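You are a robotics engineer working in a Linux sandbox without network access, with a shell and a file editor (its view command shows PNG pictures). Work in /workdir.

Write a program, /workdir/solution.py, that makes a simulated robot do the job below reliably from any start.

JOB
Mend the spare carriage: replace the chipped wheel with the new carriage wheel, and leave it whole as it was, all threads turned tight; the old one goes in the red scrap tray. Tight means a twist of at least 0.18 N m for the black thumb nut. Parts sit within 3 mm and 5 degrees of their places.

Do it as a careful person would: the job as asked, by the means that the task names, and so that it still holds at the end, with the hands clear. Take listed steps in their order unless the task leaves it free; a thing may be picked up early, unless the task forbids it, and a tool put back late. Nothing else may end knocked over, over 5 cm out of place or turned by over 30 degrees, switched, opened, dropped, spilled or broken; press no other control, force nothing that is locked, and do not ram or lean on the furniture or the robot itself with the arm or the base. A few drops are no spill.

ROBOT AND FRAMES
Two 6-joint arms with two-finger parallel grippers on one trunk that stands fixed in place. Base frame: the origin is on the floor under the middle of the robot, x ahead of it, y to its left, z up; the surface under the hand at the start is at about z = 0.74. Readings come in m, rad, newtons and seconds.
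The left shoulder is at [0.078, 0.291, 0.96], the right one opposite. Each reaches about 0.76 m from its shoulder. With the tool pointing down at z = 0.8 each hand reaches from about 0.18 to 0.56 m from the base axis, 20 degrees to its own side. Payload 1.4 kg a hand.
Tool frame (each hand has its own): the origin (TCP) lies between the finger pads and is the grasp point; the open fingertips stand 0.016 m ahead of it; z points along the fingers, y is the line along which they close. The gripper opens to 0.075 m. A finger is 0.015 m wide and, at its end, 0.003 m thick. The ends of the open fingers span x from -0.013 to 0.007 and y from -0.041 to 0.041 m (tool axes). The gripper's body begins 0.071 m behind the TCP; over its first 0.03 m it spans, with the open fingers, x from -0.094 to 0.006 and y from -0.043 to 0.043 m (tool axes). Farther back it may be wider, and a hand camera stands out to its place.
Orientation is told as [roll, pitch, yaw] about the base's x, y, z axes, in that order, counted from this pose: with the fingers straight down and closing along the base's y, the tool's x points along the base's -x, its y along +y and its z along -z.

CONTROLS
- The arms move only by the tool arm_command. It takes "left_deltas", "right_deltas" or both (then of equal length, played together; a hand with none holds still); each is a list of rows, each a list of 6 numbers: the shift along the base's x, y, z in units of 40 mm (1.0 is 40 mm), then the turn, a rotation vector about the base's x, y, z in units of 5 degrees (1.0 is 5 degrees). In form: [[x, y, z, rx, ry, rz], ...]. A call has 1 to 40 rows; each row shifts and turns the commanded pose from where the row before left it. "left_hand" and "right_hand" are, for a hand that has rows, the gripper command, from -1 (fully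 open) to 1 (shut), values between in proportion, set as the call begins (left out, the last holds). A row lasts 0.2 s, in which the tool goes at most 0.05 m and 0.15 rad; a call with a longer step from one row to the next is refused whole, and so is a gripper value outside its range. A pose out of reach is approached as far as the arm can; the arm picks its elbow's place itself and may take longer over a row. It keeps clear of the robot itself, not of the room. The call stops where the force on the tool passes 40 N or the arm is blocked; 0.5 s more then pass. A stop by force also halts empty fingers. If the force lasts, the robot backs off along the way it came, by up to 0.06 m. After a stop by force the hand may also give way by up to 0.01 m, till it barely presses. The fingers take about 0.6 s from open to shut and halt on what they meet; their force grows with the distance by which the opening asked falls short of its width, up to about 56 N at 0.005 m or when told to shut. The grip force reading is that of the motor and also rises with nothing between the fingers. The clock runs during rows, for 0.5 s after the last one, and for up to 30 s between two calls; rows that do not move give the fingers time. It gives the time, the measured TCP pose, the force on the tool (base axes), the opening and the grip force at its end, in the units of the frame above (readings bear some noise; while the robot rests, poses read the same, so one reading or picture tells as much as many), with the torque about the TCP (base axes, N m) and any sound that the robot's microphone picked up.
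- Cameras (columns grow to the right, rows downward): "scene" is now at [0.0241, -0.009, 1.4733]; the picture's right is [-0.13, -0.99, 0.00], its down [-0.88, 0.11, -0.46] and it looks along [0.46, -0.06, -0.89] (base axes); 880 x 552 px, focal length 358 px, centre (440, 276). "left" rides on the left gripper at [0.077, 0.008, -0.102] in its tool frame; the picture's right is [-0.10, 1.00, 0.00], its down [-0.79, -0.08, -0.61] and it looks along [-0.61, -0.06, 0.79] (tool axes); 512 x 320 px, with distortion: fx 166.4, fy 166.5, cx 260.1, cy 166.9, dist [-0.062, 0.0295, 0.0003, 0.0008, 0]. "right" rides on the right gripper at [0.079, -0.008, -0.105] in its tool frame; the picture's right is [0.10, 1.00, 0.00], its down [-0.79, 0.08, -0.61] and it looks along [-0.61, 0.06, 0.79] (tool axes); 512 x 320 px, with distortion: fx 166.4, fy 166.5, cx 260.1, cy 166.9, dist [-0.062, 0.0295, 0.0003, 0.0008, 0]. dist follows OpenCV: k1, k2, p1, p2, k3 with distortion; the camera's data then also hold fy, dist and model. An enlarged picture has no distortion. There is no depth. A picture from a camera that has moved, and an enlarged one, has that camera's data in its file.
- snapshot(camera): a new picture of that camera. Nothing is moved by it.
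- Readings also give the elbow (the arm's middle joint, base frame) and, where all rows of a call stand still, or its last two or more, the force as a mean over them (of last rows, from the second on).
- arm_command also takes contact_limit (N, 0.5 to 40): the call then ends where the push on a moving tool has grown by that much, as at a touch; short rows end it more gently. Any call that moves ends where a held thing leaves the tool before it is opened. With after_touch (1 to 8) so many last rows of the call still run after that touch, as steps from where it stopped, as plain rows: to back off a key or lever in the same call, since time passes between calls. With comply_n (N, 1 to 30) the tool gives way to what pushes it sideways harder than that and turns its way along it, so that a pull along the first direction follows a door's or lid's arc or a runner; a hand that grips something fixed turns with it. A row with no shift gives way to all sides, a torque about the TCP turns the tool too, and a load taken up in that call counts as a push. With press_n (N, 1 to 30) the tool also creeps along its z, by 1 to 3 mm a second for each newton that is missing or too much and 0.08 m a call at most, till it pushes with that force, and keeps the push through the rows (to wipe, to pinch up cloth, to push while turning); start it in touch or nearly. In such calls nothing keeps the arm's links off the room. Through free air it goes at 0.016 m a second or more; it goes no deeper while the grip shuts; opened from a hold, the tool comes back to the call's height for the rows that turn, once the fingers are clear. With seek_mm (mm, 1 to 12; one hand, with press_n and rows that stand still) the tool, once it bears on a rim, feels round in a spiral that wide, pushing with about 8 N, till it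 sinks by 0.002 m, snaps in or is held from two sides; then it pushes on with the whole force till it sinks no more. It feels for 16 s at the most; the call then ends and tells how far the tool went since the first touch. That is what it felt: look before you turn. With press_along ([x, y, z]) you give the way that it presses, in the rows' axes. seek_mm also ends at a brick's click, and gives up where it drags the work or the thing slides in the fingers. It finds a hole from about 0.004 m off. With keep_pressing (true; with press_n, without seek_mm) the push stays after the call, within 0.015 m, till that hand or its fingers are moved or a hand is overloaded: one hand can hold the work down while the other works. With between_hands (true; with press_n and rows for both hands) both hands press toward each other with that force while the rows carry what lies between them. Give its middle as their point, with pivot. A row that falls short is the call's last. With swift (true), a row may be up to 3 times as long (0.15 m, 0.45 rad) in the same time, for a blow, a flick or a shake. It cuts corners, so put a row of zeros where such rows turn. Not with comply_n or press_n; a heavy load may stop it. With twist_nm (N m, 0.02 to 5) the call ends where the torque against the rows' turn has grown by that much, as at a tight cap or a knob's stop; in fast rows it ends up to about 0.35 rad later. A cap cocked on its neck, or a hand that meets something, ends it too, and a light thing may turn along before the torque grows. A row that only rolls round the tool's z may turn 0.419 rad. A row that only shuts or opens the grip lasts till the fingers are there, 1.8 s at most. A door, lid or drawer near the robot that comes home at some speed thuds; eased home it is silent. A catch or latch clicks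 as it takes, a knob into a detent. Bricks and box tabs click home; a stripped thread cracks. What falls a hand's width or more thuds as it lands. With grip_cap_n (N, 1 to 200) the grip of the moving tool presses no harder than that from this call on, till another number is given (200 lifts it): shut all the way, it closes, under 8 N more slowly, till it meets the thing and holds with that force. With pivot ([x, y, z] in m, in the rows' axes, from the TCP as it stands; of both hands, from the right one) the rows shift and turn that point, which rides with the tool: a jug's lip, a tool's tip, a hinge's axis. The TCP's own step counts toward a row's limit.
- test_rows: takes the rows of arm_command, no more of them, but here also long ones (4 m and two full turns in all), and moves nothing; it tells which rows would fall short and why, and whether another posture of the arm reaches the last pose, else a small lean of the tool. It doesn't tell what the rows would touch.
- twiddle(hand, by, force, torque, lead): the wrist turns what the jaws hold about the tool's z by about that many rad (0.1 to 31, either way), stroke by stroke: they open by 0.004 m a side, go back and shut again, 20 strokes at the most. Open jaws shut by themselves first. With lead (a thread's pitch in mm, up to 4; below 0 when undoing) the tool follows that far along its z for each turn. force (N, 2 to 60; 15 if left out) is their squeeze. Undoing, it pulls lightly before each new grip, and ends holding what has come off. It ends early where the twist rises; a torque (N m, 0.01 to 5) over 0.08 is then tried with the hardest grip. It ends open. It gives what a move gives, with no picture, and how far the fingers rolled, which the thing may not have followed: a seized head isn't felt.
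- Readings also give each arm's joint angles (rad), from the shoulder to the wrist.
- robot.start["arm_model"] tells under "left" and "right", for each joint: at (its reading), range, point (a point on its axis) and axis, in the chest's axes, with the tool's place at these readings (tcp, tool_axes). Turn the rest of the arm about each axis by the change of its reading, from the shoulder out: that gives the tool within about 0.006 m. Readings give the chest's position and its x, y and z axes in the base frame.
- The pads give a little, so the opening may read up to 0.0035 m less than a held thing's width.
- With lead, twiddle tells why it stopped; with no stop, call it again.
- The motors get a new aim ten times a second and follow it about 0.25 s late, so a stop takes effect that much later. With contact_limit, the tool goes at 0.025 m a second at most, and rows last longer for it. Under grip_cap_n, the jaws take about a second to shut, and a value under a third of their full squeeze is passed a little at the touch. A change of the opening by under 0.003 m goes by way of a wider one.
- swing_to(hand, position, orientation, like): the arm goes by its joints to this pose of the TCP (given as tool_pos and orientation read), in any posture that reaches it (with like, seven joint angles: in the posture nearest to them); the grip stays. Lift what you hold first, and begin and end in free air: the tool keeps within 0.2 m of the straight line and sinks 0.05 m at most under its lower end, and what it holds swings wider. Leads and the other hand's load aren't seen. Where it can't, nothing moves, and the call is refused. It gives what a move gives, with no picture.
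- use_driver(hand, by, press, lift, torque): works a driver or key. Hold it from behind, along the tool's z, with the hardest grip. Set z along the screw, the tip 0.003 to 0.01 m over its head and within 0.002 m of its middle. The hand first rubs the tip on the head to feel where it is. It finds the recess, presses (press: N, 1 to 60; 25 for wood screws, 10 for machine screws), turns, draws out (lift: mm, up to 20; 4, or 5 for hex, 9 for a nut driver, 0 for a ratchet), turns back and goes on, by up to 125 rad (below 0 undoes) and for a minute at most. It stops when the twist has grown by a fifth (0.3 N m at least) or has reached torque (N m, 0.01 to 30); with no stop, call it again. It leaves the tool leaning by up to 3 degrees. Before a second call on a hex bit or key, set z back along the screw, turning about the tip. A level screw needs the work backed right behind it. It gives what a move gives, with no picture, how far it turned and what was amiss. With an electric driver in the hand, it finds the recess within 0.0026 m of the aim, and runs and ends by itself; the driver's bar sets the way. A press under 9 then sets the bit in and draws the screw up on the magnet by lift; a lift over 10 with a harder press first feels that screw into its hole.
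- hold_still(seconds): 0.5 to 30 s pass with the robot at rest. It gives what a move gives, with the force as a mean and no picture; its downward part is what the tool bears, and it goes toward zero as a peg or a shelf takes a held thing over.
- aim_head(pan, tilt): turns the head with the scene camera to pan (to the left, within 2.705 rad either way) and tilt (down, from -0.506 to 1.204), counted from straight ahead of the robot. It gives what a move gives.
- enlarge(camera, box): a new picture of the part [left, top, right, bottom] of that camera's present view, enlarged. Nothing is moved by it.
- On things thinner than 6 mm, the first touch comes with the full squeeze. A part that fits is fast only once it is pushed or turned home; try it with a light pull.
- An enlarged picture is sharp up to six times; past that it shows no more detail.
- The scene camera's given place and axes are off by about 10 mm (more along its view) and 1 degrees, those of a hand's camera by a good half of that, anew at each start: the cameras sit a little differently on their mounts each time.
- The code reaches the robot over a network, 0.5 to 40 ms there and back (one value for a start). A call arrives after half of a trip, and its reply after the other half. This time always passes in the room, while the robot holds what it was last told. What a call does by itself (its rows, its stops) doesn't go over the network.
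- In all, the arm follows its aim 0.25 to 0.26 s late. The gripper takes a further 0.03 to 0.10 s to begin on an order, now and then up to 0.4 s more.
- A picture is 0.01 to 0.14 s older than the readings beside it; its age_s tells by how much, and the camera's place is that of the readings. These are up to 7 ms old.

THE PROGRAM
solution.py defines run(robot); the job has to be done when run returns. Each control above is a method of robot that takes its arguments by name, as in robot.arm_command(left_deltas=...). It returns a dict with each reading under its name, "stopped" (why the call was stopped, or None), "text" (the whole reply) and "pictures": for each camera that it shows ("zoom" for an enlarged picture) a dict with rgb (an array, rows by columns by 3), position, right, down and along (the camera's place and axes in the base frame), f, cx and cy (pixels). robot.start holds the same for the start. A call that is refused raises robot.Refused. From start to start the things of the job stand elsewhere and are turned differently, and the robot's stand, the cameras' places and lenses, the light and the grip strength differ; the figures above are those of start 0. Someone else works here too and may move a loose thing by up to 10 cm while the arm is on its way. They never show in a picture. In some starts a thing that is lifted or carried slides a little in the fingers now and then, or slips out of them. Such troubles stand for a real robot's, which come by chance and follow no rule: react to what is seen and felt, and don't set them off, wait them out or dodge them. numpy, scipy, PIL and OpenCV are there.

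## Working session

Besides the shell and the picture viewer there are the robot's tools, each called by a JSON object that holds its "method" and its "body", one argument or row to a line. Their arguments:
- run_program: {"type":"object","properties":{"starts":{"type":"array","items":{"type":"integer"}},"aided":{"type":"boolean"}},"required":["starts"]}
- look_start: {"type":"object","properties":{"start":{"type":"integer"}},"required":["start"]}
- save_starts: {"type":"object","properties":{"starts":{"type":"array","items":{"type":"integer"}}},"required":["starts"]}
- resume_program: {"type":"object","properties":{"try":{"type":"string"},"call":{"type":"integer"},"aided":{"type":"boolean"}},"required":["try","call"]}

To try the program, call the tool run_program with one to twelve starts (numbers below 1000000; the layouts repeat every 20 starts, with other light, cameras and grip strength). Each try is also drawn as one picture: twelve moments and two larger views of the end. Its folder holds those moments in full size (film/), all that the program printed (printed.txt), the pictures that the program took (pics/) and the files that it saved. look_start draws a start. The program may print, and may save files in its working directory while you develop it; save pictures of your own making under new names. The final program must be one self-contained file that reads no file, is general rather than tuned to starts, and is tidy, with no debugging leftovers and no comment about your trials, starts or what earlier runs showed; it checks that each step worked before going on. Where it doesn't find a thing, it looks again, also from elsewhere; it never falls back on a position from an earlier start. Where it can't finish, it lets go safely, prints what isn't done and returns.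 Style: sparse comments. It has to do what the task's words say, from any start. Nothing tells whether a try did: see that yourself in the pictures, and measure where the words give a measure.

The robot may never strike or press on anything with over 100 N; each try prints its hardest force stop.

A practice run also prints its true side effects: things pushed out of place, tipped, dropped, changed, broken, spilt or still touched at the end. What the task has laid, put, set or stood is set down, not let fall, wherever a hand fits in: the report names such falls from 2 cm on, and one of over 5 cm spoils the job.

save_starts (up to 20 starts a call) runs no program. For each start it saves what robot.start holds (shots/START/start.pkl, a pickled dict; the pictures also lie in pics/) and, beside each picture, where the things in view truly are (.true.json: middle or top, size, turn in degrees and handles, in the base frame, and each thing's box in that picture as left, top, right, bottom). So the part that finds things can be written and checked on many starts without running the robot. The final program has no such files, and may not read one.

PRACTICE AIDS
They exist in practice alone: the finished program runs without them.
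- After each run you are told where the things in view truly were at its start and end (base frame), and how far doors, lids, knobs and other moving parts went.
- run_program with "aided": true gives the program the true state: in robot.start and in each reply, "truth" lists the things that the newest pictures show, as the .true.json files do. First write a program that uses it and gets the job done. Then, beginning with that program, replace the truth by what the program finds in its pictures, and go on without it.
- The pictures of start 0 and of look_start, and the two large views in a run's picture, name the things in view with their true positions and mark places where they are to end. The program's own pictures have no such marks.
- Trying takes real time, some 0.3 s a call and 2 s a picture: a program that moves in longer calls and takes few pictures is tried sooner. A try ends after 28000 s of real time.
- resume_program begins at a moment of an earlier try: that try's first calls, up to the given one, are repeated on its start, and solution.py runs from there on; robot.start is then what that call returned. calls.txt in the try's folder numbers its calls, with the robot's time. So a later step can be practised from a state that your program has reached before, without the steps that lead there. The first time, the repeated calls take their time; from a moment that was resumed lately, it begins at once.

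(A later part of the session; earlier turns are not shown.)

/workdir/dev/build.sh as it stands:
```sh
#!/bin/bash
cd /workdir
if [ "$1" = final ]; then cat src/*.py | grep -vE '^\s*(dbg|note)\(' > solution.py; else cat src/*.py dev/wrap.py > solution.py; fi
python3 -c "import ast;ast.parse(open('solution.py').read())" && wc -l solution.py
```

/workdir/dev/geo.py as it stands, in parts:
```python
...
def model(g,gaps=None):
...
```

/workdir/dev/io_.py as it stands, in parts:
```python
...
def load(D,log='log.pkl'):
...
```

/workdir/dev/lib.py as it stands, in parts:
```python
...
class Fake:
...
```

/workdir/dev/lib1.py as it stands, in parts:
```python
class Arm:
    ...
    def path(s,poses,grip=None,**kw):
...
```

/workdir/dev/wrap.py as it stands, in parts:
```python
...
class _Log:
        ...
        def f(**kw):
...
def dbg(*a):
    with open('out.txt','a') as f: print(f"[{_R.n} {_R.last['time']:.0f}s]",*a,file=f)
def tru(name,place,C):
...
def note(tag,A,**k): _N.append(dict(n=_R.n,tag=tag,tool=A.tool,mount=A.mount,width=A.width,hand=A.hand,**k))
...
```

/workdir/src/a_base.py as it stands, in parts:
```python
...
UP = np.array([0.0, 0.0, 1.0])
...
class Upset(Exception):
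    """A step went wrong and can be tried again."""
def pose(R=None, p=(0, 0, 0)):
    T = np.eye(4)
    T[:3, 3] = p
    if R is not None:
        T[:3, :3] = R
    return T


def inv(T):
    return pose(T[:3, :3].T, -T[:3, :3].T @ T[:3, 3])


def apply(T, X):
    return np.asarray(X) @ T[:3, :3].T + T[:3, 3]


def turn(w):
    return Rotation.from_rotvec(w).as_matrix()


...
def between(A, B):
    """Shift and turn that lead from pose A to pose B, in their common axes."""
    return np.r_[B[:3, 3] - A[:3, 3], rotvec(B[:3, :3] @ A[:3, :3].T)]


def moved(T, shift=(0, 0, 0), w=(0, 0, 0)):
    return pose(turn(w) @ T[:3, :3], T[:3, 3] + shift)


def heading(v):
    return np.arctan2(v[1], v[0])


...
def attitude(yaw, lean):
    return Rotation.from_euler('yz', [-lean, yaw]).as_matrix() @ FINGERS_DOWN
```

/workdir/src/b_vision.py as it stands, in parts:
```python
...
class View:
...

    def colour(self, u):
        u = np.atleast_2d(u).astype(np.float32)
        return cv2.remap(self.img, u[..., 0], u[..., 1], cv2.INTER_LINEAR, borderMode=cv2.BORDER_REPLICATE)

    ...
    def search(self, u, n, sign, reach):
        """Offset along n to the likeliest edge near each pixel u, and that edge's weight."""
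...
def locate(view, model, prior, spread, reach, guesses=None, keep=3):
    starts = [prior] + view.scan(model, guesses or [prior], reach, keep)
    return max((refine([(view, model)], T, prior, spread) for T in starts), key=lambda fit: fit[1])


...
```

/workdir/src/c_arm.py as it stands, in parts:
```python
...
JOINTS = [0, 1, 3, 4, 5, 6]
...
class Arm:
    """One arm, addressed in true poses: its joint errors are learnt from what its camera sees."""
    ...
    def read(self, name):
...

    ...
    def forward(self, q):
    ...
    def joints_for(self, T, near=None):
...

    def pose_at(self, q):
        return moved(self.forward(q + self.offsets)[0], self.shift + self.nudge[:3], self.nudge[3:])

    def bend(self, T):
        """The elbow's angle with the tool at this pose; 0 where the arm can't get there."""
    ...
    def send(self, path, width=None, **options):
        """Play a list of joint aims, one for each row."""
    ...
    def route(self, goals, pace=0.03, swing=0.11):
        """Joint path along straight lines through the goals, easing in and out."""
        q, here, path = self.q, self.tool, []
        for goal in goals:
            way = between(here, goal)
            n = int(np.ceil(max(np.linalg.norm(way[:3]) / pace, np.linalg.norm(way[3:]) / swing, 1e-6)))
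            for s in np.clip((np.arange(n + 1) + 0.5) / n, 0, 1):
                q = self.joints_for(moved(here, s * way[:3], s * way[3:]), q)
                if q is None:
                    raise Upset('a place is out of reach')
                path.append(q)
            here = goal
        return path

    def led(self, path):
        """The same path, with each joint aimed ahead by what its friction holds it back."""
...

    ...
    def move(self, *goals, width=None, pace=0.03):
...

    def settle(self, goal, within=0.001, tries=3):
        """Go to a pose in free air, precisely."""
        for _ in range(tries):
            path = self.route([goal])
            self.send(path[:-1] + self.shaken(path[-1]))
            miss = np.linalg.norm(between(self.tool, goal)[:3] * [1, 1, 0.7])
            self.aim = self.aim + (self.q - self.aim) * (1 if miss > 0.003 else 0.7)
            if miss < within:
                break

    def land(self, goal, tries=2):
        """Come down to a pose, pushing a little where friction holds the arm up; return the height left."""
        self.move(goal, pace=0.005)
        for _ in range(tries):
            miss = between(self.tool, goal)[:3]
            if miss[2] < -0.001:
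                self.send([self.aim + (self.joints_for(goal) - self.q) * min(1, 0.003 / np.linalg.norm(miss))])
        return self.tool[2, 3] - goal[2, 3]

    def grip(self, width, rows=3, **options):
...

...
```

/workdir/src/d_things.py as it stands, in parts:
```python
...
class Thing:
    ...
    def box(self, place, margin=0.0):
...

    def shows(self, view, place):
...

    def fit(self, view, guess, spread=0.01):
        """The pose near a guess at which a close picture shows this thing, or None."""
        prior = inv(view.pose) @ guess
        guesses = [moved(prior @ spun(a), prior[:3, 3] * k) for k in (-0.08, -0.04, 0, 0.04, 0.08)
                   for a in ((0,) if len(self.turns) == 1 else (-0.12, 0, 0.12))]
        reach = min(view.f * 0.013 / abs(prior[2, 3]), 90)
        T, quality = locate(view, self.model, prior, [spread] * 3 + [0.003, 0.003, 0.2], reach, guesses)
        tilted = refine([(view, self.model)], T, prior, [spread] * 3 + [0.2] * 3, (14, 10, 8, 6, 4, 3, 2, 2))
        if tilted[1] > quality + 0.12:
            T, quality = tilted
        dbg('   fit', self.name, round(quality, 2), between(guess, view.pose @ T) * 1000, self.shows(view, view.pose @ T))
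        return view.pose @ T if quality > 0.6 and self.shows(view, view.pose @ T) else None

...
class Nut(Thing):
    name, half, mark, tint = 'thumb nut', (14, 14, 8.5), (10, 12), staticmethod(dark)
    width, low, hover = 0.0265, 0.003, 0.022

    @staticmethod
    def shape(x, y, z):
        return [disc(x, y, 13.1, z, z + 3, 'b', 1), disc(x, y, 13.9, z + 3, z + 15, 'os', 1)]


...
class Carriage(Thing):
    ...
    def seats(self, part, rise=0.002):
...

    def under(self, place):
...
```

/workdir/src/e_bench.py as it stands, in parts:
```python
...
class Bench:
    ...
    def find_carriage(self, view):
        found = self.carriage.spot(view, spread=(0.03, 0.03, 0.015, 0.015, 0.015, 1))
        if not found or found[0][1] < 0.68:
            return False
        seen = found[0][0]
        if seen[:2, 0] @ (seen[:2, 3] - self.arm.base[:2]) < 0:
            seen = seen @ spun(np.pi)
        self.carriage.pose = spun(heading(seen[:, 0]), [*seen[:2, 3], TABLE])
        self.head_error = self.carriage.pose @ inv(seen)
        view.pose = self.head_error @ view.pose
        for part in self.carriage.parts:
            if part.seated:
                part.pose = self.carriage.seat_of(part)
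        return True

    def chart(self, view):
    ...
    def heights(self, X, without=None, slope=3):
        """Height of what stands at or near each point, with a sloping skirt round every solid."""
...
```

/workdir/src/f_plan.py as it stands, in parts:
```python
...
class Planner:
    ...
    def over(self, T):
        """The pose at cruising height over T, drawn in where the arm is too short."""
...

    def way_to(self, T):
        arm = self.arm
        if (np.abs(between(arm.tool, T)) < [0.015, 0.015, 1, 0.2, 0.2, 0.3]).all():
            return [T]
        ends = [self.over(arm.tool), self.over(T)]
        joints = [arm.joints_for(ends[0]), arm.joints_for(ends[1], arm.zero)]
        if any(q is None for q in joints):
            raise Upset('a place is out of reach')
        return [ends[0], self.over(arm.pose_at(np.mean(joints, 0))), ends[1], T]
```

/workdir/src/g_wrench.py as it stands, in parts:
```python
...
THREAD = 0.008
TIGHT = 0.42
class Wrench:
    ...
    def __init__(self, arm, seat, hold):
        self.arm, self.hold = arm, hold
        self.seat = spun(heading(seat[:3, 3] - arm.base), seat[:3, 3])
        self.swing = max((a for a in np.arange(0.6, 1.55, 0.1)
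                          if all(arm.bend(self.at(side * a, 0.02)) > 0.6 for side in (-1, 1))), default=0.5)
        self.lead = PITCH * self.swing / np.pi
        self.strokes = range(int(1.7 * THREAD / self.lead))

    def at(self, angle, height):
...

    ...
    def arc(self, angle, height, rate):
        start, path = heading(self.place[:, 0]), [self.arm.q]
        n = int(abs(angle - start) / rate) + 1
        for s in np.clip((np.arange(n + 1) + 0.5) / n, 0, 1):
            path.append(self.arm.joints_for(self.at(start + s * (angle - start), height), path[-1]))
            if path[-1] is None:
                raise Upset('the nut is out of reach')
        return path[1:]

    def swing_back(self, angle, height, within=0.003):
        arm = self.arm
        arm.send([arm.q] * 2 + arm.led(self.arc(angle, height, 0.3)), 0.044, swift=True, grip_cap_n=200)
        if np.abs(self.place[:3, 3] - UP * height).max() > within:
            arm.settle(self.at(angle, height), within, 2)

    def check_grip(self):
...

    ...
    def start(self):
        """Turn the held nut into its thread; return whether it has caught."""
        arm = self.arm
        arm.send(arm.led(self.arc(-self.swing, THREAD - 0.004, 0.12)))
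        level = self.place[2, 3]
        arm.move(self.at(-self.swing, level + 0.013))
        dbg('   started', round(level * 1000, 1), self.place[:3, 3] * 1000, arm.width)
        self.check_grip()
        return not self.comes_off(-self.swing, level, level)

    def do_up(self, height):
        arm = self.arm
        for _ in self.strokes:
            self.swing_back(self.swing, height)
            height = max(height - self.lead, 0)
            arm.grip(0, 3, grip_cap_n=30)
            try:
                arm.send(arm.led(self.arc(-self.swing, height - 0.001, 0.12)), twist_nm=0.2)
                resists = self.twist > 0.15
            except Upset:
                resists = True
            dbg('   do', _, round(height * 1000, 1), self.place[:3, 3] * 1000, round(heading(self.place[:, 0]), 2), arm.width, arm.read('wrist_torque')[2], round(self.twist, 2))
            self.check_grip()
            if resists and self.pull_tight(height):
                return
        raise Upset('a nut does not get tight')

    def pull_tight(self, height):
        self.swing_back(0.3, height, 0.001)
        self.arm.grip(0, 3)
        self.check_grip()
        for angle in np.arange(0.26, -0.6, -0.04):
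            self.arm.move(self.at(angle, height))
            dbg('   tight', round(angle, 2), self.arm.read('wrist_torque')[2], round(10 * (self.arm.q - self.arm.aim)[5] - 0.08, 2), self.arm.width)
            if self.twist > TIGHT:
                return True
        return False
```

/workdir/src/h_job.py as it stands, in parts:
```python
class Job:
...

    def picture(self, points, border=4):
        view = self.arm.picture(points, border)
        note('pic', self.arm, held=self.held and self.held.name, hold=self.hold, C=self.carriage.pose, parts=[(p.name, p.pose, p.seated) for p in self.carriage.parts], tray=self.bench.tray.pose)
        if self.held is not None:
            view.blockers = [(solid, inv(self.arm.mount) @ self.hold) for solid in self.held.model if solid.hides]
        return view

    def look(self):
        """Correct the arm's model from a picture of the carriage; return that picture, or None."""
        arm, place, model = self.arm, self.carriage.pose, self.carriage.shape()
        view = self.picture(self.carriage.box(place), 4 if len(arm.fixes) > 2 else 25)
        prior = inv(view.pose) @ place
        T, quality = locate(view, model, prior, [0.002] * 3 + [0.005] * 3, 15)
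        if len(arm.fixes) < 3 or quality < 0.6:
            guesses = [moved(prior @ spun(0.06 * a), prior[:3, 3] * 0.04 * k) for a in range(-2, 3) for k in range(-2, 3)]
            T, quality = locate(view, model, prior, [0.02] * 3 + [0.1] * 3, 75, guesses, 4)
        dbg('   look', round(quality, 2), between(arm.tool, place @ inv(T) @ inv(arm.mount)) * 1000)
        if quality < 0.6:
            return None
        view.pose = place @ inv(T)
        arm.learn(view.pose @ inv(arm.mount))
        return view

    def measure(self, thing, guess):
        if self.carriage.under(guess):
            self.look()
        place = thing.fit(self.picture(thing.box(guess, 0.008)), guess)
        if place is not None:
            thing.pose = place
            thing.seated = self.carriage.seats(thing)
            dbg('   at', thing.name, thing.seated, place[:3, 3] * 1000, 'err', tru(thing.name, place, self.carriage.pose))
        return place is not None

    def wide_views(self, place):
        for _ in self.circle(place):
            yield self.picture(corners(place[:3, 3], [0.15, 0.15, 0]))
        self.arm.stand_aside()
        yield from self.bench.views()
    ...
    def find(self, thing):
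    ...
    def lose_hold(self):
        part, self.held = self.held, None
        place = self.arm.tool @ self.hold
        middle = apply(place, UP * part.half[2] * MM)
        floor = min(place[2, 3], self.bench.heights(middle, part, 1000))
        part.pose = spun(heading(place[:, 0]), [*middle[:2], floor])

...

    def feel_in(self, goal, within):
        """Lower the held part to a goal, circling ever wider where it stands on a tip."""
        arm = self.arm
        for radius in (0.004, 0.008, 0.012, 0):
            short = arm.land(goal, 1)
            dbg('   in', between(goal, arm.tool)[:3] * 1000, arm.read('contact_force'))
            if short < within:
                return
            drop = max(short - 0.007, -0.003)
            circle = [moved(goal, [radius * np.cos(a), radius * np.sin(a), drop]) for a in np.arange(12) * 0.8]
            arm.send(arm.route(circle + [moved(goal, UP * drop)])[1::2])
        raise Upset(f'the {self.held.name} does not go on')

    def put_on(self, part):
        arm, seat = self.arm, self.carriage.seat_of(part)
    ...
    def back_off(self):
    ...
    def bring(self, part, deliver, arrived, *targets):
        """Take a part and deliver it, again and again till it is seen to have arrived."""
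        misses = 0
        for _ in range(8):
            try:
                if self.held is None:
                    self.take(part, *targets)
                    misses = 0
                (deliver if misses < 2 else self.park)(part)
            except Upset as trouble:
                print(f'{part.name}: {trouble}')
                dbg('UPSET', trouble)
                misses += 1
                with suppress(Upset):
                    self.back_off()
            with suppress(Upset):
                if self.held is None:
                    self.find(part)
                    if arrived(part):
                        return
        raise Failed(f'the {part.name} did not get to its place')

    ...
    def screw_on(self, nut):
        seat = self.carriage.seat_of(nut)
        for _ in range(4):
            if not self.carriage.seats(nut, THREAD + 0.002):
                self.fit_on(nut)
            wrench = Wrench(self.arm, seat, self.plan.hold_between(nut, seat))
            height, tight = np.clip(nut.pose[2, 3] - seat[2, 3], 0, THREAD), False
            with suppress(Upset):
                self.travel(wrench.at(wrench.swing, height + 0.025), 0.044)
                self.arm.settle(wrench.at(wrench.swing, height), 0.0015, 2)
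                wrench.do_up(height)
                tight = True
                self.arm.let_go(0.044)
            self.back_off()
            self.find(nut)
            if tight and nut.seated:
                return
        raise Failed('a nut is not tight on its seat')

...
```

```bash
cd /workdir && cat > dev/o.sh <<'E'
#!/bin/bash
cat runs/$1/out.txt | sed 's/  */ /g; s/, /,/g; s/\[ /[/g; s/ \]/]/g; s/\([[ ,(-]\)0\.\([0-9]\)/\1.\2/g; s/\([0-9]\)\.\([] ]\)/\1\2/g; s/^\[\([0-9]*\) [0-9]*s\]/\1/; s/thumb //; s/ plate//; s/True/T/; s/False/F/'
E
bash dev/o.sh 012_start5 | grep -v " undo " | sed 's/\(\(look\|fit [a-z ]*\) [.0-9]* \[[^ ]* [^ ]* [^ ]*\) [^]]*\]/\1]/' | cut -c1-150
```

```text
0 STEP find the things
11 look .96 [10.9 10.1 .4]
13 look .91 [-1.6 -2 .2]
15 look .95 [1.8 2.1 -.3]
15 STEP take a nut off
17 look .91 [-1.5 -1.7 .4]
18 fit nut .9 [0 -0 .5] T
18 at nut T [418.8 64.7 802.5] err [.1 -.4 .8] tilt 0
22 landed [-.5 .6 -.2] [.7 .2 -.5]
50 pulled 19.123361252285168 [-.3 -.1 -.2]
50 gripped .0267
53 fit nut 1.0 [1.9 -.4 -2.1] T
53 in hand err [-2.2 1.7 -.4] tilt 0
54 down [-2.8 -1 .6] [-.1 .8 1.8]
58 fit nut 1.0 [.6 -.5 .9] T
58 at nut F [449.7 230.6 740.5] err [-1.7 .7 .8] tilt 0
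58 STEP take a nut off
60 look .96 [0 .8 -.5]
61 fit nut 1.0 [-.3 -0 .5] T
61 at nut T [488.4 -6.7 802.5] err [-.5 -.2 .8] tilt 0
65 landed [-.5 .8 -2.5] [-.8 .9 0]
103 pulled 21.811680743909495 [-2.4 2.8 -.2]
103 gripped .026
106 fit nut 1.0 [-0 -.2 1.9] T
106 in hand err [-1 -3.2 -.1] tilt 1
108 down [.5 -1.1 .7] [-1.6 2.3 3.6]
112 fit nut 1.0 [1 0 1.6] T
112 at nut F [325.6 -29.1 741.3] err [.9 -2.2 1.6] tilt 0
112 STEP take a collar off
114 look .93 [-.2 -1.2 .7]
115 fit collar .88 [0 -0 .1] T
115 at collar T [418.8 64.8 793.1] err [.1 -.4 .6] tilt 0
119 landed [-.2 -.1 -.2] [-.5 0 -.5]
120 gripped .0206
123 fit collar .95 [.6 -.1 -0] T
123 in hand err [-2.3 1.7 -.2] tilt 0
124 down [-3.9 .3 .9] [-.5 .7 1.5]
128 fit collar .92 [-.2 -0 .9] T
128 at collar F [491.7 212.4 740.8] err [-1.4 -.1 1.3] tilt 0
128 STEP take a collar off
130 look .94 [-.2 .3 -.7]
131 fit collar .93 [-.2 -.1 -0] T
131 at collar T [488.6 -6.7 793] err [-.3 -.2 .5] tilt 0
134 landed [-1.8 -.1 -1.3] [-1.5 .7 2.2]
135 gripped .0204
138 fit collar .96 [.1 -.3 .4] T
138 in hand err [-.9 -3.1 -.4] tilt 0
139 down [-2.6 2 .1] [0 .1 3.5]
143 fit collar .95 [.7 -.3 .5] T
143 at collar F [286.1 113.9 739.6] err [-1.1 -3.7 .1] tilt 0
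143 STEP take a cover off
145 look .95 [-.8 -1.4 0]
146 fit cover .95 [-.2 .2 .2] T
146 at cover T [453.5 29.2 787.2] err [.2 -.6 .2] tilt 0
150 landed [-.4 -.1 -.6] [0 .5 .7]
151 gripped .0157
154 fit cover .9 [.3 -.6 -.4] T
154 in hand err [-2.7 -.9 -1.1] tilt 1
156 down [-2.9 .2 .4] [-.8 .7 2.4]
160 fit cover .86 [.7 -.9 -.9] T
160 at cover F [325.7 283.3 738.5] err [-2.1 -1.9 -1.5] tilt 0
160 STEP put the chipped wheel in the tray
162 look .97 [1.4 2.4 .4]
164 look .88 [.1 1.2 .2]
165 fit chipped wheel .93 [-.5 .1 .6] T
165 at chipped wheel T [386.9 45.4 772.6] err [-.5 -.1 .6] tilt 0
169 landed [-1.6 .5 -.9] [-.8 .7 .4]
170 gripped .0377
173 fit scrap tray .94 [2.4 4 2.2] T
173 at scrap tray F [674.2 -55.6 743.2] err [1.9 3.9 3.2] tilt 0
175 fit scrap tray .93 [-.3 -2.3 -.4] T
175 at scrap tray F [673.9 -57.9 742.8] err [1.5 1.6 2.8] tilt 0
177 tray [1.8 -1.6 -0] [1.9 -1.4 1.3]
181 fit chipped wheel .79 [10.8 -4.7 2.1] T
181 at chipped wheel F [686.6 -64.2 749] err [3.3 3.4 5] tilt 0
181 STEP fit a new wheel
183 fit new wheel .98 [-.4 3.1 1.1] T
183 at new wheel F [523.9 138.9 740.1] err [.5 3.8 .1] tilt 0
187 landed [-3.1 1.2 -1.3] [-2.1 .6 2.1]
188 gripped .0368
191 look .88 [.1 .2 .2]
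192 fit new wheel .95 [1.9 -.5 .2] T
192 in hand err [.2 -.2 .8] tilt 0
197 in [-.2 .5 -1.6] [-.1 -1.3 .6]
199 in [-.3 -.1 1.2] [-.1 .8 4.1]
203 look .87 [-1 -.8 -1.2]
204 fit new wheel .86 [-0 -0 .1] T
204 at new wheel T [387.1 45.2 772.3] err [-.3 -.4 .3] tilt 0
204 STEP fit a cover
206 fit cover .82 [.9 2.7 -.5] T
206 at cover F [326.6 286 738] err [-1.3 .7 -2] tilt 0
209 landed [-2.6 .1 -.9] [.5 .4 -1]
210 gripped .0155
213 look .95 [1.1 .7 .3]
214 fit cover .89 [-1.5 1.2 1.3] T
214 in hand err [-.4 .6 .6] tilt 1
219 in [.7 .8 1.7] [-.3 -.6 -1.6]
221 in [-.9 -.1 .9] [-2.7 1.7 -.7]
225 look .51 [-.3 -.5 -1]
226 fit cover .95 [.6 0 22.6] T
226 at cover T [453.5 28.9 788] err [.2 .1 1] tilt 0
226 STEP fit a collar
228 fit collar .98 [.1 2.8 -.4] T
228 at collar F [286.1 116.7 739.2] err [-1.1 -.9 -.3] tilt 0
231 landed [-2.2 -.1 -.9] [.5 1 1.4]
232 gripped .0199
235 look .96 [-1.4 -1.5 .1]
236 fit collar .98 [-.5 .3 .2] T
236 in hand err [.8 .8 .2] tilt 1
241 in [1 -.9 8.7] [.4 .7 5.6]
244 in [3.1 -2.2 8.7] [-2.1 1.4 .1]
247 in [2.3 -2.7 8.9] [.4 -.7 2.4]
250 in [3.5 0 8.6] [.2 .4 4.3]
251 UPSET the collar does not go on
254 look .95 [1.6 2.1 -.3]
255 fit collar .96 [0 -0 -0] T
255 in hand err [.3 .5 -.5] tilt 0
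258 in [-.2 .2 1] [-.3 -.1 .4]
260 in [-.1 -.5 .9] [0 .8 .7]
264 look .96 [-.3 -.2 -1.4]
265 fit collar .89 [.1 -.1 0] T
265 at collar T [488.8 -7.3 792.9] err [-.1 .3 .4] tilt 0
265 STEP fit a collar
267 fit collar .96 [1.4 3.4 -3.5] T
267 at collar F [493.2 215.8 737.3] err [-0 3.4 -2.2] tilt 0
270 landed [-.8 -1.3 1] [.9 .1 .2]
271 gripped .0206
274 look .95 [.9 -.1 2.2]
275 fit collar .9 [-.5 .3 0] T
275 in hand err [1 .7 -.1] tilt 0
278 in [-2 .7 8.3] [-.2 1.5 7.1]
281 in [1.2 -.4 1.2] [-.3 .1 .5]
282 in [1.2 -.1 .8] [-.3 0 4.2]
286 look .92 [-.8 -.6 -.7]
287 fit collar .94 [-.6 -.3 .2] T
287 at collar T [419.3 64.3 793] err [.7 .2 .5] tilt 0
287 STEP screw a nut tight
289 fit nut 1.0 [-2.1 .7 -.4] T
289 at nut F [323.4 -28.4 740.9] err [-1.2 -1.5 1.2] tilt 0
292 landed [-1.4 -.5 .6] [.3 .4 .5]
293 gripped .0259
296 look .96 [-1.5 -1 .4]
297 fit nut 1.0 [-.5 .2 .2] T
297 in hand err [.1 1.1 .5] tilt 0
302 in [-.1 .6 .9] [-.1 -.7 2.3]
304 started 7.9 [-2.2 .6 9.2] .0259
306 UPSET a place is out of reach
309 look .82 [.6 -.9 2.2]
310 fit nut .73 [6.4 -3.3 7.1] T
310 at nut F [493.8 -8.3 817.1] err [4.9 -1.7 7.4] tilt 0
310 UPSET a place is out of reach
312 look .83 [-2.6 2.3 -4]
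313 fit nut .79 [-4.5 3.4 -6.5] T
313 at nut F [489.2 -4.9 810.7] err [.3 1.7 1] tilt 0
314 FAILED a place is out of reach Traceback (most recent call last):
 File "solution.py",line 1289,in run
 action(*parts)
 ~~~~~~^^^^^^^^
 File "solution.py",line 1247,in screw_on
 self.back_off()
 ~~~~~~~~~~~~~^^
 File "solution.py",line 1203,in back_off
 arm.move(moved(arm.tool,UP * np.clip(CRUISE - arm.tool[2,3],0,.035)),pace=0.008)
 ~~~~~~~~^^^^^^^^^^^^^^^^^^^^^^^^^^^^^^^^^^^^^^^^^^^^^^^^^^^^^^^^^^^^^^^^^^^^^^^^^^^^^^
 File "solution.py",line 479,in move
 self.send(self.led(self.route(goals,pace)),width)
 ~~~~~~~~~~^^^^^^^^^^^^^
 File "solution.py",line 460,in route
 raise Upset('a place is out of reach')
<run_path>.Upset: a place is out of reach
```

```bash
cd /workdir && bash dev/o.sh 012_start2 | grep -A12 -B3 UPSET | cut -c1-150; bash dev/o.sh 012_start2 | grep -E " (do|tight|started|pulled|TEXT) " | cut -c1-230; bash dev/o.sh 012_start5 | grep " undo " | tail -22| cut -c1-100
```

```text
141 landed [-.4 -.1 -.2] [.3 -.2 .9]
142 gripped .0156
143 TEXT arm_command ['stopped in row 9 (left hand): the held thing left the tool; the commanded pose is now the measured one'] stopped in row 9 (left
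143 UPSET stopped in row 9 (left hand): the held thing left the tool; the commanded pose is now the measured one
146 look .57 [-.9 -2.1 -1 -3.9 3.9 -5.2]
147 fit cover .92 [1.4 2.3 22.3 -.3 -1.8 9.6] T
147 at cover F [477.5 141.7 787.7] err [1.4 2.3 .7] tilt 0
149 look .56 [-.5 -2.8 0 -3.1 3.3 -6]
150 fit cover .91 [-.3 .4 -1.3 -.2 -1.6 .3] T
150 at cover F [477.2 142.2 786.3] err [1.1 2.8 -.7] tilt 0
154 landed [.3 -.8 -.3] [-.3 .2 .8]
155 gripped .0156
158 fit cover .82 [1.7 -2 -6.2 -3.2 -4.8 -3.1] F
160 down [-5.2 -.8 5.2] [-1.9 -.7 8.1]
164 fit cover .86 [1.6 -.6 -1.6 3.7 3.1 -3.3] T
164 at cover F [352.4 310.6 738.4] err [0 1.3 -1.6] tilt 0
47 pulled 22.80676162741123 [1.2 -1.1 -.2]
96 pulled 22.247654422474813 [.5 -.6 0]
143 TEXT arm_command ['stopped in row 9 (left hand): the held thing left the tool; the commanded pose is now the measured one'] stopped in row 9 (left hand): the held thing left the tool; the commanded pose is now the measured one
298 started 6.8 [-.8 -0 8.6] .0265
310 do 0 6.6 [-.3 2.5 3.7] -1.5 .0269 .05 -.0
314 do 1 6.0 [1.1 .2 8.9] -1.49 .0265 .03 .03
318 do 2 5.4 [.7 1.3 6.5] -1.5 .0261 .03 .0
321 do 3 4.9 [1 .9 7] -1.49 .0265 .05 .04
324 do 4 4.3 [.6 .2 5.5] -1.49 .0269 .05 .05
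327 do 5 3.7 [.6 .4 6.2] -1.49 .0269 .06 .06
330 do 6 3.1 [.5 -.6 4.5] -1.49 .0261 .0 .0
333 do 7 2.5 [.6 -.4 3.5] -1.49 .0261 .03 .03
337 do 8 1.9 [0 1.3 -.3] -1.5 .0269 .05 -.04
340 do 9 1.3 [.5 .5 2.9] -1.5 .0269 .04 -.03
344 do 10 .7 [.2 2.5 .8] -1.5 .0261 .0 .0
348 TEXT arm_command ['stopped in row 26 (left hand): the torque grew by the amount asked; the commanded pose is now the measured one'] stopped in row 26 (left hand): the torque grew by the amount asked; the commanded pose is now 
348 do 11 .1 [.6 1.6 -.4] -1.47 .0261 .04 -.08
353 tight .26 .17 .23 .0265
354 tight .22 .29 .26 .0265
355 tight .18 .26 .29 .0265
356 tight .14 .3 .33 .0265
357 tight .1 .25 .36 .0265
358 tight .06 .38 .4 .0265
359 tight .02 .42 .41 .0265
360 tight -.02 .53 .47 .0265
382 started 7.8 [-.8 -.7 9.1] .0261
392 do 0 7.3 [.1 .7 5.3] -1.49 .0261 .04 .01
395 do 1 6.7 [.6 2 7.8] -1.5 .0269 .05 .0
398 do 2 6.1 [.1 2.3 6.8] -1.49 .0269 .01 .01
401 do 3 5.5 [.5 1.4 6.7] -1.5 .0265 .04 -.01
404 do 4 4.9 [.3 2.6 6.3] -1.5 .0261 .05 -.01
407 do 5 4.3 [.3 1.7 5.8] -1.49 .0269 .04 .01
410 do 6 3.7 [.1 1.7 5] -1.49 .0269 .02 .02
413 do 7 3.1 [-.1 2.2 4] -1.49 .0261 .0 .0
416 do 8 2.5 [.3 2 4.1] -1.49 .0265 .05 .02
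419 do 9 1.9 [.1 1.6 3.8] -1.5 .0269 .08 -.0
422 do 10 1.3 [.4 1.5 2.7] -1.49 .0269 -.03 -.03
425 do 11 .7 [.1 2.7 2.3] -1.48 .0261 .05 .05
428 TEXT arm_command ['stopped in row 3 (left hand): the torque grew by the amount asked; the commanded pose is now the measured one'] stopped in row 3 (left hand): the torque grew by the amount asked; the commanded pose is now th
428 do 12 .1 [-.7 -2.6 2.2] 1.29 .0265 .03 -.08
433 tight .26 .13 .19 .0265
434 tight .22 .25 .21 .0261
435 tight .18 .1 .17 .0261
436 tight .14 .32 .29 .0261
437 tight .1 .33 .31 .0261
438 tight .06 .28 .38 .0261
439 tight .02 .29 .37 .0261
440 tight -.02 .34 .44 .0261
441 tight -.06 .43 .46 .0261
39 undo 7 5.3 2.1 [-1.8 -2.4 7.8] .0269
41 undo 8 5.9 1.9 [-1.8 -2.5 8.4] .0265
43 undo 9 6.5 2.0 [-1.9 -1.4 10] .0258
45 undo 10 7.1 2.0 [-1.8 -1.7 9.5] .0265
47 undo 11 7.7 2.3 [-1.6 -2.2 10.3] .0269
49 undo 12 8.0 10.4 [1.7 -1.2 19.9] .0267
69 undo 0 1.0 1.1 [-2.1 -2.4 3] .0267
72 undo 1 1.5 2.3 [-1.8 -1.9 5.8] .0269
76 undo 2 1.9 -.9 [-.1 .9 8.9] .0266
78 undo 3 2.4 1.1 [-.6 -.8 2.9] .026
80 undo 4 2.9 .1 [-.8 .2 1.9] .026
82 undo 5 3.4 1.6 [-1.3 .3 3.6] .0263
84 undo 6 3.9 1.0 [-1.5 .4 2.8] .0267
86 undo 7 4.3 1.0 [-1.2 1.7 3] .0269
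88 undo 8 4.8 -.4 [-1.5 1.7 2.4] .0267
90 undo 9 5.3 1.8 [-1.5 .7 4.9] .026
92 undo 10 5.8 -.3 [-1.5 .7 3.7] .026
94 undo 11 6.2 .7 [-1.7 .2 4.9] .0265
96 undo 12 6.7 1.8 [-1.7 .2 5.8] .0267
98 undo 13 7.2 -.2 [-1.6 .7 4.6] .0269
100 undo 14 7.7 .6 [-1.5 .8 6] .0266
102 undo 15 8.0 12.0 [-4.5 -1.2 17.2] .026
```

```bash
cd /workdir && python3 - <<'E'
exec(open('dev/lib.py').read())
A=Arm(Fake('runs/012_start5'),'left');K=np.array([80.,80,80,10,10,10])
for p,l in (([.48,-.014,.81],.38),([.41,.057,.81],.2),([.37,.27,.76],.2),([.38,.037,.79],.32)):
    q=A.joints_for(pose(attitude(heading(p-A.base),l),p),A.zero);J=A.forward(q)[1]
    print(p,(J/K@J.T)[:,2]*-1000, np.linalg.eigvalsh((J/K@J.T)[:3,:3])*1000)
E
```

```text
[0.48, -0.014, 0.81] [-2.58  1.93 -4.47  8.84 11.83 -0.  ] [2.34 6.4  9.32]
[0.41, 0.057, 0.81] [-1.56  1.08 -2.75  4.82  6.95 -0.  ] [2.11 5.23 8.41]
[0.37, 0.27, 0.76] [-1.76  0.17 -1.43  0.6   6.2  -0.  ] [1.03 4.17 9.22]
[0.38, 0.037, 0.79] [-2.18  1.79 -2.78  7.19  8.75 -0.  ] [1.56 5.1  9.29]
```

```bash
cd /workdir && python3 - <<'E'
exec(open('dev/lib.py').read())
np.set_printoptions(precision=3)
L=pickle.load(open('runs/012_start5/log.pkl','rb'))
S=pickle.load(open('runs/012_start5/start.pkl','rb'))
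cmd=np.array(S['left_tool_pos'],float)
for n,name,kw,e,last in L[:86]:
    if 'left_deltas' in kw:
        cmd+=np.sum(kw['left_deltas'],0)[:3]*.04
        if n>61: print(n,len(kw['left_deltas']),round(last['time'],1),(np.array(last['left_tool_pos'])*1000).round(1),((cmd-last['left_tool_pos'])*1000).round(1),np.array(last['left_joint angles'])[JOINTS],last['left_contact_force'])
E
```

```text
62 10 171.8 [476.4 -15.8 839.4] [ 0.5  1.3 -0.3] [0.637 0.956 0.977 0.876 1.546 0.042] [0.9, -0.2, 0.5]
63 10 174.3 [475.5 -13.8 834.3] [1.6 0.6 3.3] [0.635 0.958 0.997 0.862 1.545 0.033] [-0.9, -0.7, -0.3]
64 4 175.7 [476.8 -13.9 824.8] [-0.5  3.5 -8.8] [0.634 0.96  1.031 0.817 1.545 0.033] [-0.6, 0.0, 0.6]
65 1 176.4 [476.1 -13.2 819.8] [ 0.   2.7 -6.3] [0.634 0.969 1.033 0.813 1.543 0.033] [-0.8, 0.9, 0.0]
66 8 178.6 [480.8 -13.3 825.9] [ 0.2  2.7 -4.1] [ 0.609  1.108  0.731  1.166  1.236 -1.168] [-2.6, 2.0, 0.0]
67 10 181.1 [477.9 -13.5 818.6] [2.8 1.6 6.3] [ 0.613  1.122  0.733  1.166  1.236 -1.171] [1.7, -1.0, -0.6]
68 10 183.7 [480.  -11.7 823.9] [2.2 0.7 4.9] [ 0.607  1.112  0.735  1.169  1.236 -1.175] [0.9, -0.2, 0.2]
69 15 187.4 [474.9 -17.8 824.4] [ 3.5  1.1 14. ] [0.654 1.18  0.593 1.286 1.819 1.251] [-4.9, 3.1, -6.1]
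70 12 190.4 [481.8 -12.6 828.6] [ 0.4  2.4 -3.5] [ 0.609  1.091  0.754  1.15   1.241 -1.169] [-1.2, 1.0, -0.4]
71 10 192.9 [481.4 -11.5 825.5] [ 0.4 -0.1  2.8] [ 0.607  1.105  0.74   1.162  1.239 -1.176] [1.8, -0.7, 0.7]
72 16 196.9 [475.  -17.6 827.1] [ 2.1  0.1 10. ] [0.66  1.145 0.651 1.248 1.836 1.251] [-5.0, 5.0, -5.8]
73 12 199.9 [481.2 -13.2 828.6] [-0.4  2.2 -4.8] [ 0.609  1.108  0.721  1.176  1.239 -1.169] [0.7, -0.2, -0.4]
74 10 202.4 [477.7 -11.3 819.8] [ 2.7 -1.1  7.2] [ 0.607  1.112  0.749  1.162  1.234 -1.171] [-0.7, -0.6, -0.2]
75 10 205.0 [482.3 -15.5 831.8] [-0.2  1.9 -1.2] [ 0.613  1.101  0.724  1.168  1.239 -1.171] [2.5, -2.0, -0.3]
76 16 208.9 [477.5 -16.3 830.1] [-1.6  0.5  2.8] [0.66  1.112 0.707 1.204 1.85  1.237] [-0.4, 2.5, 0.2]
77 11 211.7 [480.4 -10.8 823.7] [-0.8  1.5 -4.1] [ 0.607  1.114  0.73   1.173  1.241 -1.175] [-3.5, 2.3, 0.3]
78 15 215.5 [476.2 -17.3 824.1] [-0.3  1.5  9.2] [0.661 1.11  0.733 1.182 1.845 1.243] [1.1, 1.0, -4.9]
79 11 218.3 [479.1 -11.2 823.8] [ 0.5  1.9 -3.7] [ 0.609  1.108  0.74   1.169  1.239 -1.176] [-3.5, 1.4, -0.8]
80 16 222.2 [476.5 -16.5 823.1] [-0.6  0.7 10.7] [0.661 1.107 0.744 1.173 1.852 1.239] [-3.0, 3.8, -5.0]
81 11 225.0 [479.2 -11.3 823.9] [ 0.4  2.  -3.3] [ 0.607  1.1    0.757  1.155  1.239 -1.171] [-2.5, 1.9, -0.8]
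82 15 228.8 [476.2 -16.  824.8] [-0.3  0.2  9.5] [0.66  1.096 0.757 1.166 1.847 1.232] [0.4, 0.9, -5.6]
83 11 231.5 [478.7 -11.3 823.8] [ 0.9  2.  -2.7] [ 0.609  1.1    0.757  1.155  1.239 -1.171] [-2.2, 1.6, 0.2]
84 15 235.2 [476.1 -15.9 824. ] [-0.2  0.1 10.8] [0.661 1.105 0.745 1.175 1.852 1.239] [-1.7, 4.3, -5.3]
85 11 238.0 [479.2 -11.5 824. ] [ 0.4  2.2 -2.5] [ 0.609  1.103  0.75   1.161  1.241 -1.171] [-0.9, -0.1, 1.1]
86 15 241.8 [477.1 -15.1 824.2] [-1.2 -0.7 11. ] [0.658 1.11  0.733 1.183 1.852 1.237] [-4.1, 3.4, -6.2]
```

```bash
cd /workdir && cat > dev/ed.py <<'E'
import glob
def ed(old,new,count=1):
    fs=[f for f in sorted(glob.glob('/workdir/src/*.py')) if old in open(f).read()]
    assert len(fs)==1,(fs,old)
    s=open(fs[0]).read();assert s.count(old)==count,(s.count(old),old)
    open(fs[0],'w').write(s.replace(old,new))
def fn(name,new,file=''):
    import re
    fs=[f for f in sorted(glob.glob(f'/workdir/src/{file}*.py')) if f'def {name}(' in open(f).read()]
    assert len(fs)==1,(fs,name)
    s=open(fs[0]).read();m=re.search(rf'^( *)def {name}\(',s,re.M)
    e=re.search(rf'\n\n(?! {{{len(m.group(1))+1}}})|\n\Z',s[m.start():])
    open(fs[0],'w').write(s[:m.start()]+new.strip('\n')+s[m.start()+e.start():])
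E
python3 - <<'E'
exec(open('/workdir/dev/ed.py').read())
ed("SHAKE = ","STIFFNESS = np.array([80, 80, 80, 10, 10, 10])\nSHAKE = ")
ed("(1 if miss > 0.003 else 0.7)","(0.8 if miss > 0.006 else 0.5)")
ed("    def land(self, goal, tries=2):","    def land(self, goal, tries=3):")
ed("""    @staticmethod
    def shaken(q):""","""    def pressing(self, path, force):
        \"\"\"The aims that lead the tool along a path while it pushes straight down.\"\"\"
        return [q - self.forward(q)[1][2] * force / STIFFNESS for q in self.led(path)]

    @staticmethod
    def shaken(q):""")
ed("""                q = self.joints_for(moved(here, s * way[:3], s * way[3:]), q)
                if q is None:
                    raise Upset('a place is out of reach')
                path.append(q)
""","""                q = self.joints_near(moved(here, s * way[:3], s * way[3:]), q)
                path.append(q)
""")
ed("""    def pose_at(self""","""    def joints_near(self, T, near):
        \"\"\"Joints for a pose on the way, drawn in a little where the arm would be too short.\"\"\"
        for share in np.arange(0, 0.07, 0.01):
            q = self.joints_for(moved(T, (self.base - T[:3, 3]) * [share, share, 0]), near)
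            if q is not None and q[2] > 0.25:
                return q
        raise Upset('a place is out of reach')

    def pose_at(self""")
ed("""        joints = [arm.joints_for(ends[0]), arm.joints_for(ends[1], arm.zero)]
        if any(q is None for q in joints):
            raise Upset('a place is out of reach')
        return [ends[0], self.over(arm.pose_at(np.mean(joints, 0))), ends[1], T]
""","""        middle = (arm.joints_near(ends[0], arm.q) + arm.joints_near(ends[1], arm.zero)) / 2
        return [ends[0], self.over(arm.pose_at(middle)), ends[1], T]
""")
ed("""            path.append(self.arm.joints_for(self.at(start + s * (angle - start), height), path[-1]))
            if path[-1] is None:
                raise Upset('the nut is out of reach')
""","""            path.append(self.arm.joints_near(self.at(start + s * (angle - start), height), path[-1]))
""")
ed("arm.bend(self.at(side * a, 0.02)) > 0.6 for","arm.bend(self.at(side * a, 0.025)) > 0.65 for")
ed("""            arm.settle(self.at(angle, height), within, 2)
""","""            arm.settle(self.at(angle, height + 0.001), tries=1)
            arm.land(self.at(angle, height + 0.0005))
""")
ed("arm.send(arm.led(self.arc(-self.swing, THREAD - 0.004, 0.12)))","arm.send(arm.pressing(self.arc(-self.swing, THREAD - 0.001, 0.12), 2.5))")
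fn('pull_tight','''
    def pull_tight(self, height):
        self.swing_back(0.3, height, 0.0015)
        self.arm.grip(0, 3)
        self.check_grip()
        twists = []
        for angle in np.arange(0.26, -0.6, -0.04):
            self.arm.move(self.at(angle, height))
            twists.append(self.twist)
            if self.twist > TIGHT:
                break
        dbg('   tight', np.array(twists) * 100)
        return twists[-1] > TIGHT or np.median(twists[-10:]) > 0.7 * TIGHT
''')
fn('feel_in','''
    def feel_in(self, goal, within):
        """Lower the held part to a goal, feeling round in a spiral where it stands on a tip."""
        arm = self.arm
        for radius in (0.003, 0.007, None):
            short = arm.land(goal, 1)
            dbg('   in', between(goal, arm.tool)[:3] * 1000, arm.read('contact_force'))
            if short < within:
                return
            if radius:
                spiral = [turn(UP * 0.8 * k) @ [radius * min(k + 6, 30, 8 * (30 - k)) / 30, 0, short] for k in range(31)]
                arm.send(arm.pressing([arm.joints_near(moved(goal, shift), arm.q) for shift in spiral], 3))
        raise Upset(f'the {self.held.name} does not go on')
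''')
fn('picture','''
    def picture(self, points, border=4):
        view = self.arm.picture(points, border)
        note('pic', self.arm, held=self.held and self.held.name, hold=self.hold, C=self.carriage.pose, parts=[(p.name, p.pose, p.seated) for p in self.carriage.parts], tray=self.bench.tray.pose)
        if self.held is not None:
            self.held.pose = self.arm.tool @ self.hold
            view.block(self.held)
        return view
''','h')
ed("""    def colour(self, u):""","""    def block(self, thing):
        self.blockers += [(solid, inv(self.pose) @ thing.pose) for solid in thing.model if solid.hides]

    def colour(self, u):""")
ed("""        prior = inv(view.pose) @ place
        T, quality = locate(view, model, prior, [0.002]""","""        for part in self.carriage.parts:
            if not part.seated and self.carriage.under(part.pose):
                view.block(part)
        prior = inv(view.pose) @ place
        T, quality = locate(view, model, prior, [0.002]""")
fn('measure','''
    def measure(self, thing, guess):
        view = self.picture(thing.box(guess, 0.008))
        place = thing.fit(view, guess)
        if place is None or not thing.shows(view, place):
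            return False
        thing.pose = place
        thing.seated = self.carriage.seats(thing)
        if self.carriage.under(place) and self.look():
            thing.pose = self.arm.camera @ inv(view.pose) @ place
            thing.seated = self.carriage.seats(thing)
        dbg('   at', thing.name, thing.seated, thing.pose[:3, 3] * 1000, 'err', tru(thing.name, thing.pose, self.carriage.pose))
        return True
''')
ed("return view.pose @ T if quality > 0.6 and self.shows(view, view.pose @ T) else None","return view.pose @ T if quality > 0.6 else None")
ed("""        floor = min(place[2, 3], self.bench.heights(middle, part, 1000))
""","""        rim = apply(place, np.pad(part.model[0].P, ((0, 0), (0, 1))))
        floor = min(place[2, 3], self.bench.heights(rim, part, 1000).max())
""")
ed("""            self.back_off()
            self.find(nut)
            if tight and nut.seated:
                return
""","""            with suppress(Upset):
                self.back_off()
                self.find(nut)
                if tight and nut.seated:
                    return
""")
ed("""                self.arm.settle(wrench.at(wrench.swing, height), 0.0015, 2)
""","""                self.arm.land(wrench.at(wrench.swing, height))
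""")
E
bash dev/build.sh
cat > dev/sum.py <<'E'
import sys,glob,re,numpy as np
for D in sorted(glob.glob(f'/workdir/runs/{sys.argv[1]}_*'),key=lambda d:int(d.split('start')[1])):
    L=open(D+'/out.txt').read().split('\n')
    lk=[float(l.split('look ')[1].split()[0]) for l in L if '  look ' in l]
    ft=[(float(re.search(r'fit [a-z ]+ ([\d.]+)',l).group(1)),l.split()[0][1:],l.split('fit ')[1][:6]) for l in L if '  fit ' in l]
    ins=sum('  in [' in l for l in L)
    print(D.split('/')[-1],L[-2].split(']')[0],'look',min(lk,default=0),'fit',[f for f in ft if f[0]<.75],'ins',ins,'tight',sum('  tight' in l for l in L))
    for l in L:
        if 'UPSET' in l or 'FAILED' in l or ('TEXT' in l and 'torque grew' not in l and 'left the tool' not in l) or ('  fit ' in l and l.endswith('False')): print('     ',re.sub(' +',' ',l)[:130])
E
```

```text
1358 solution.py
```

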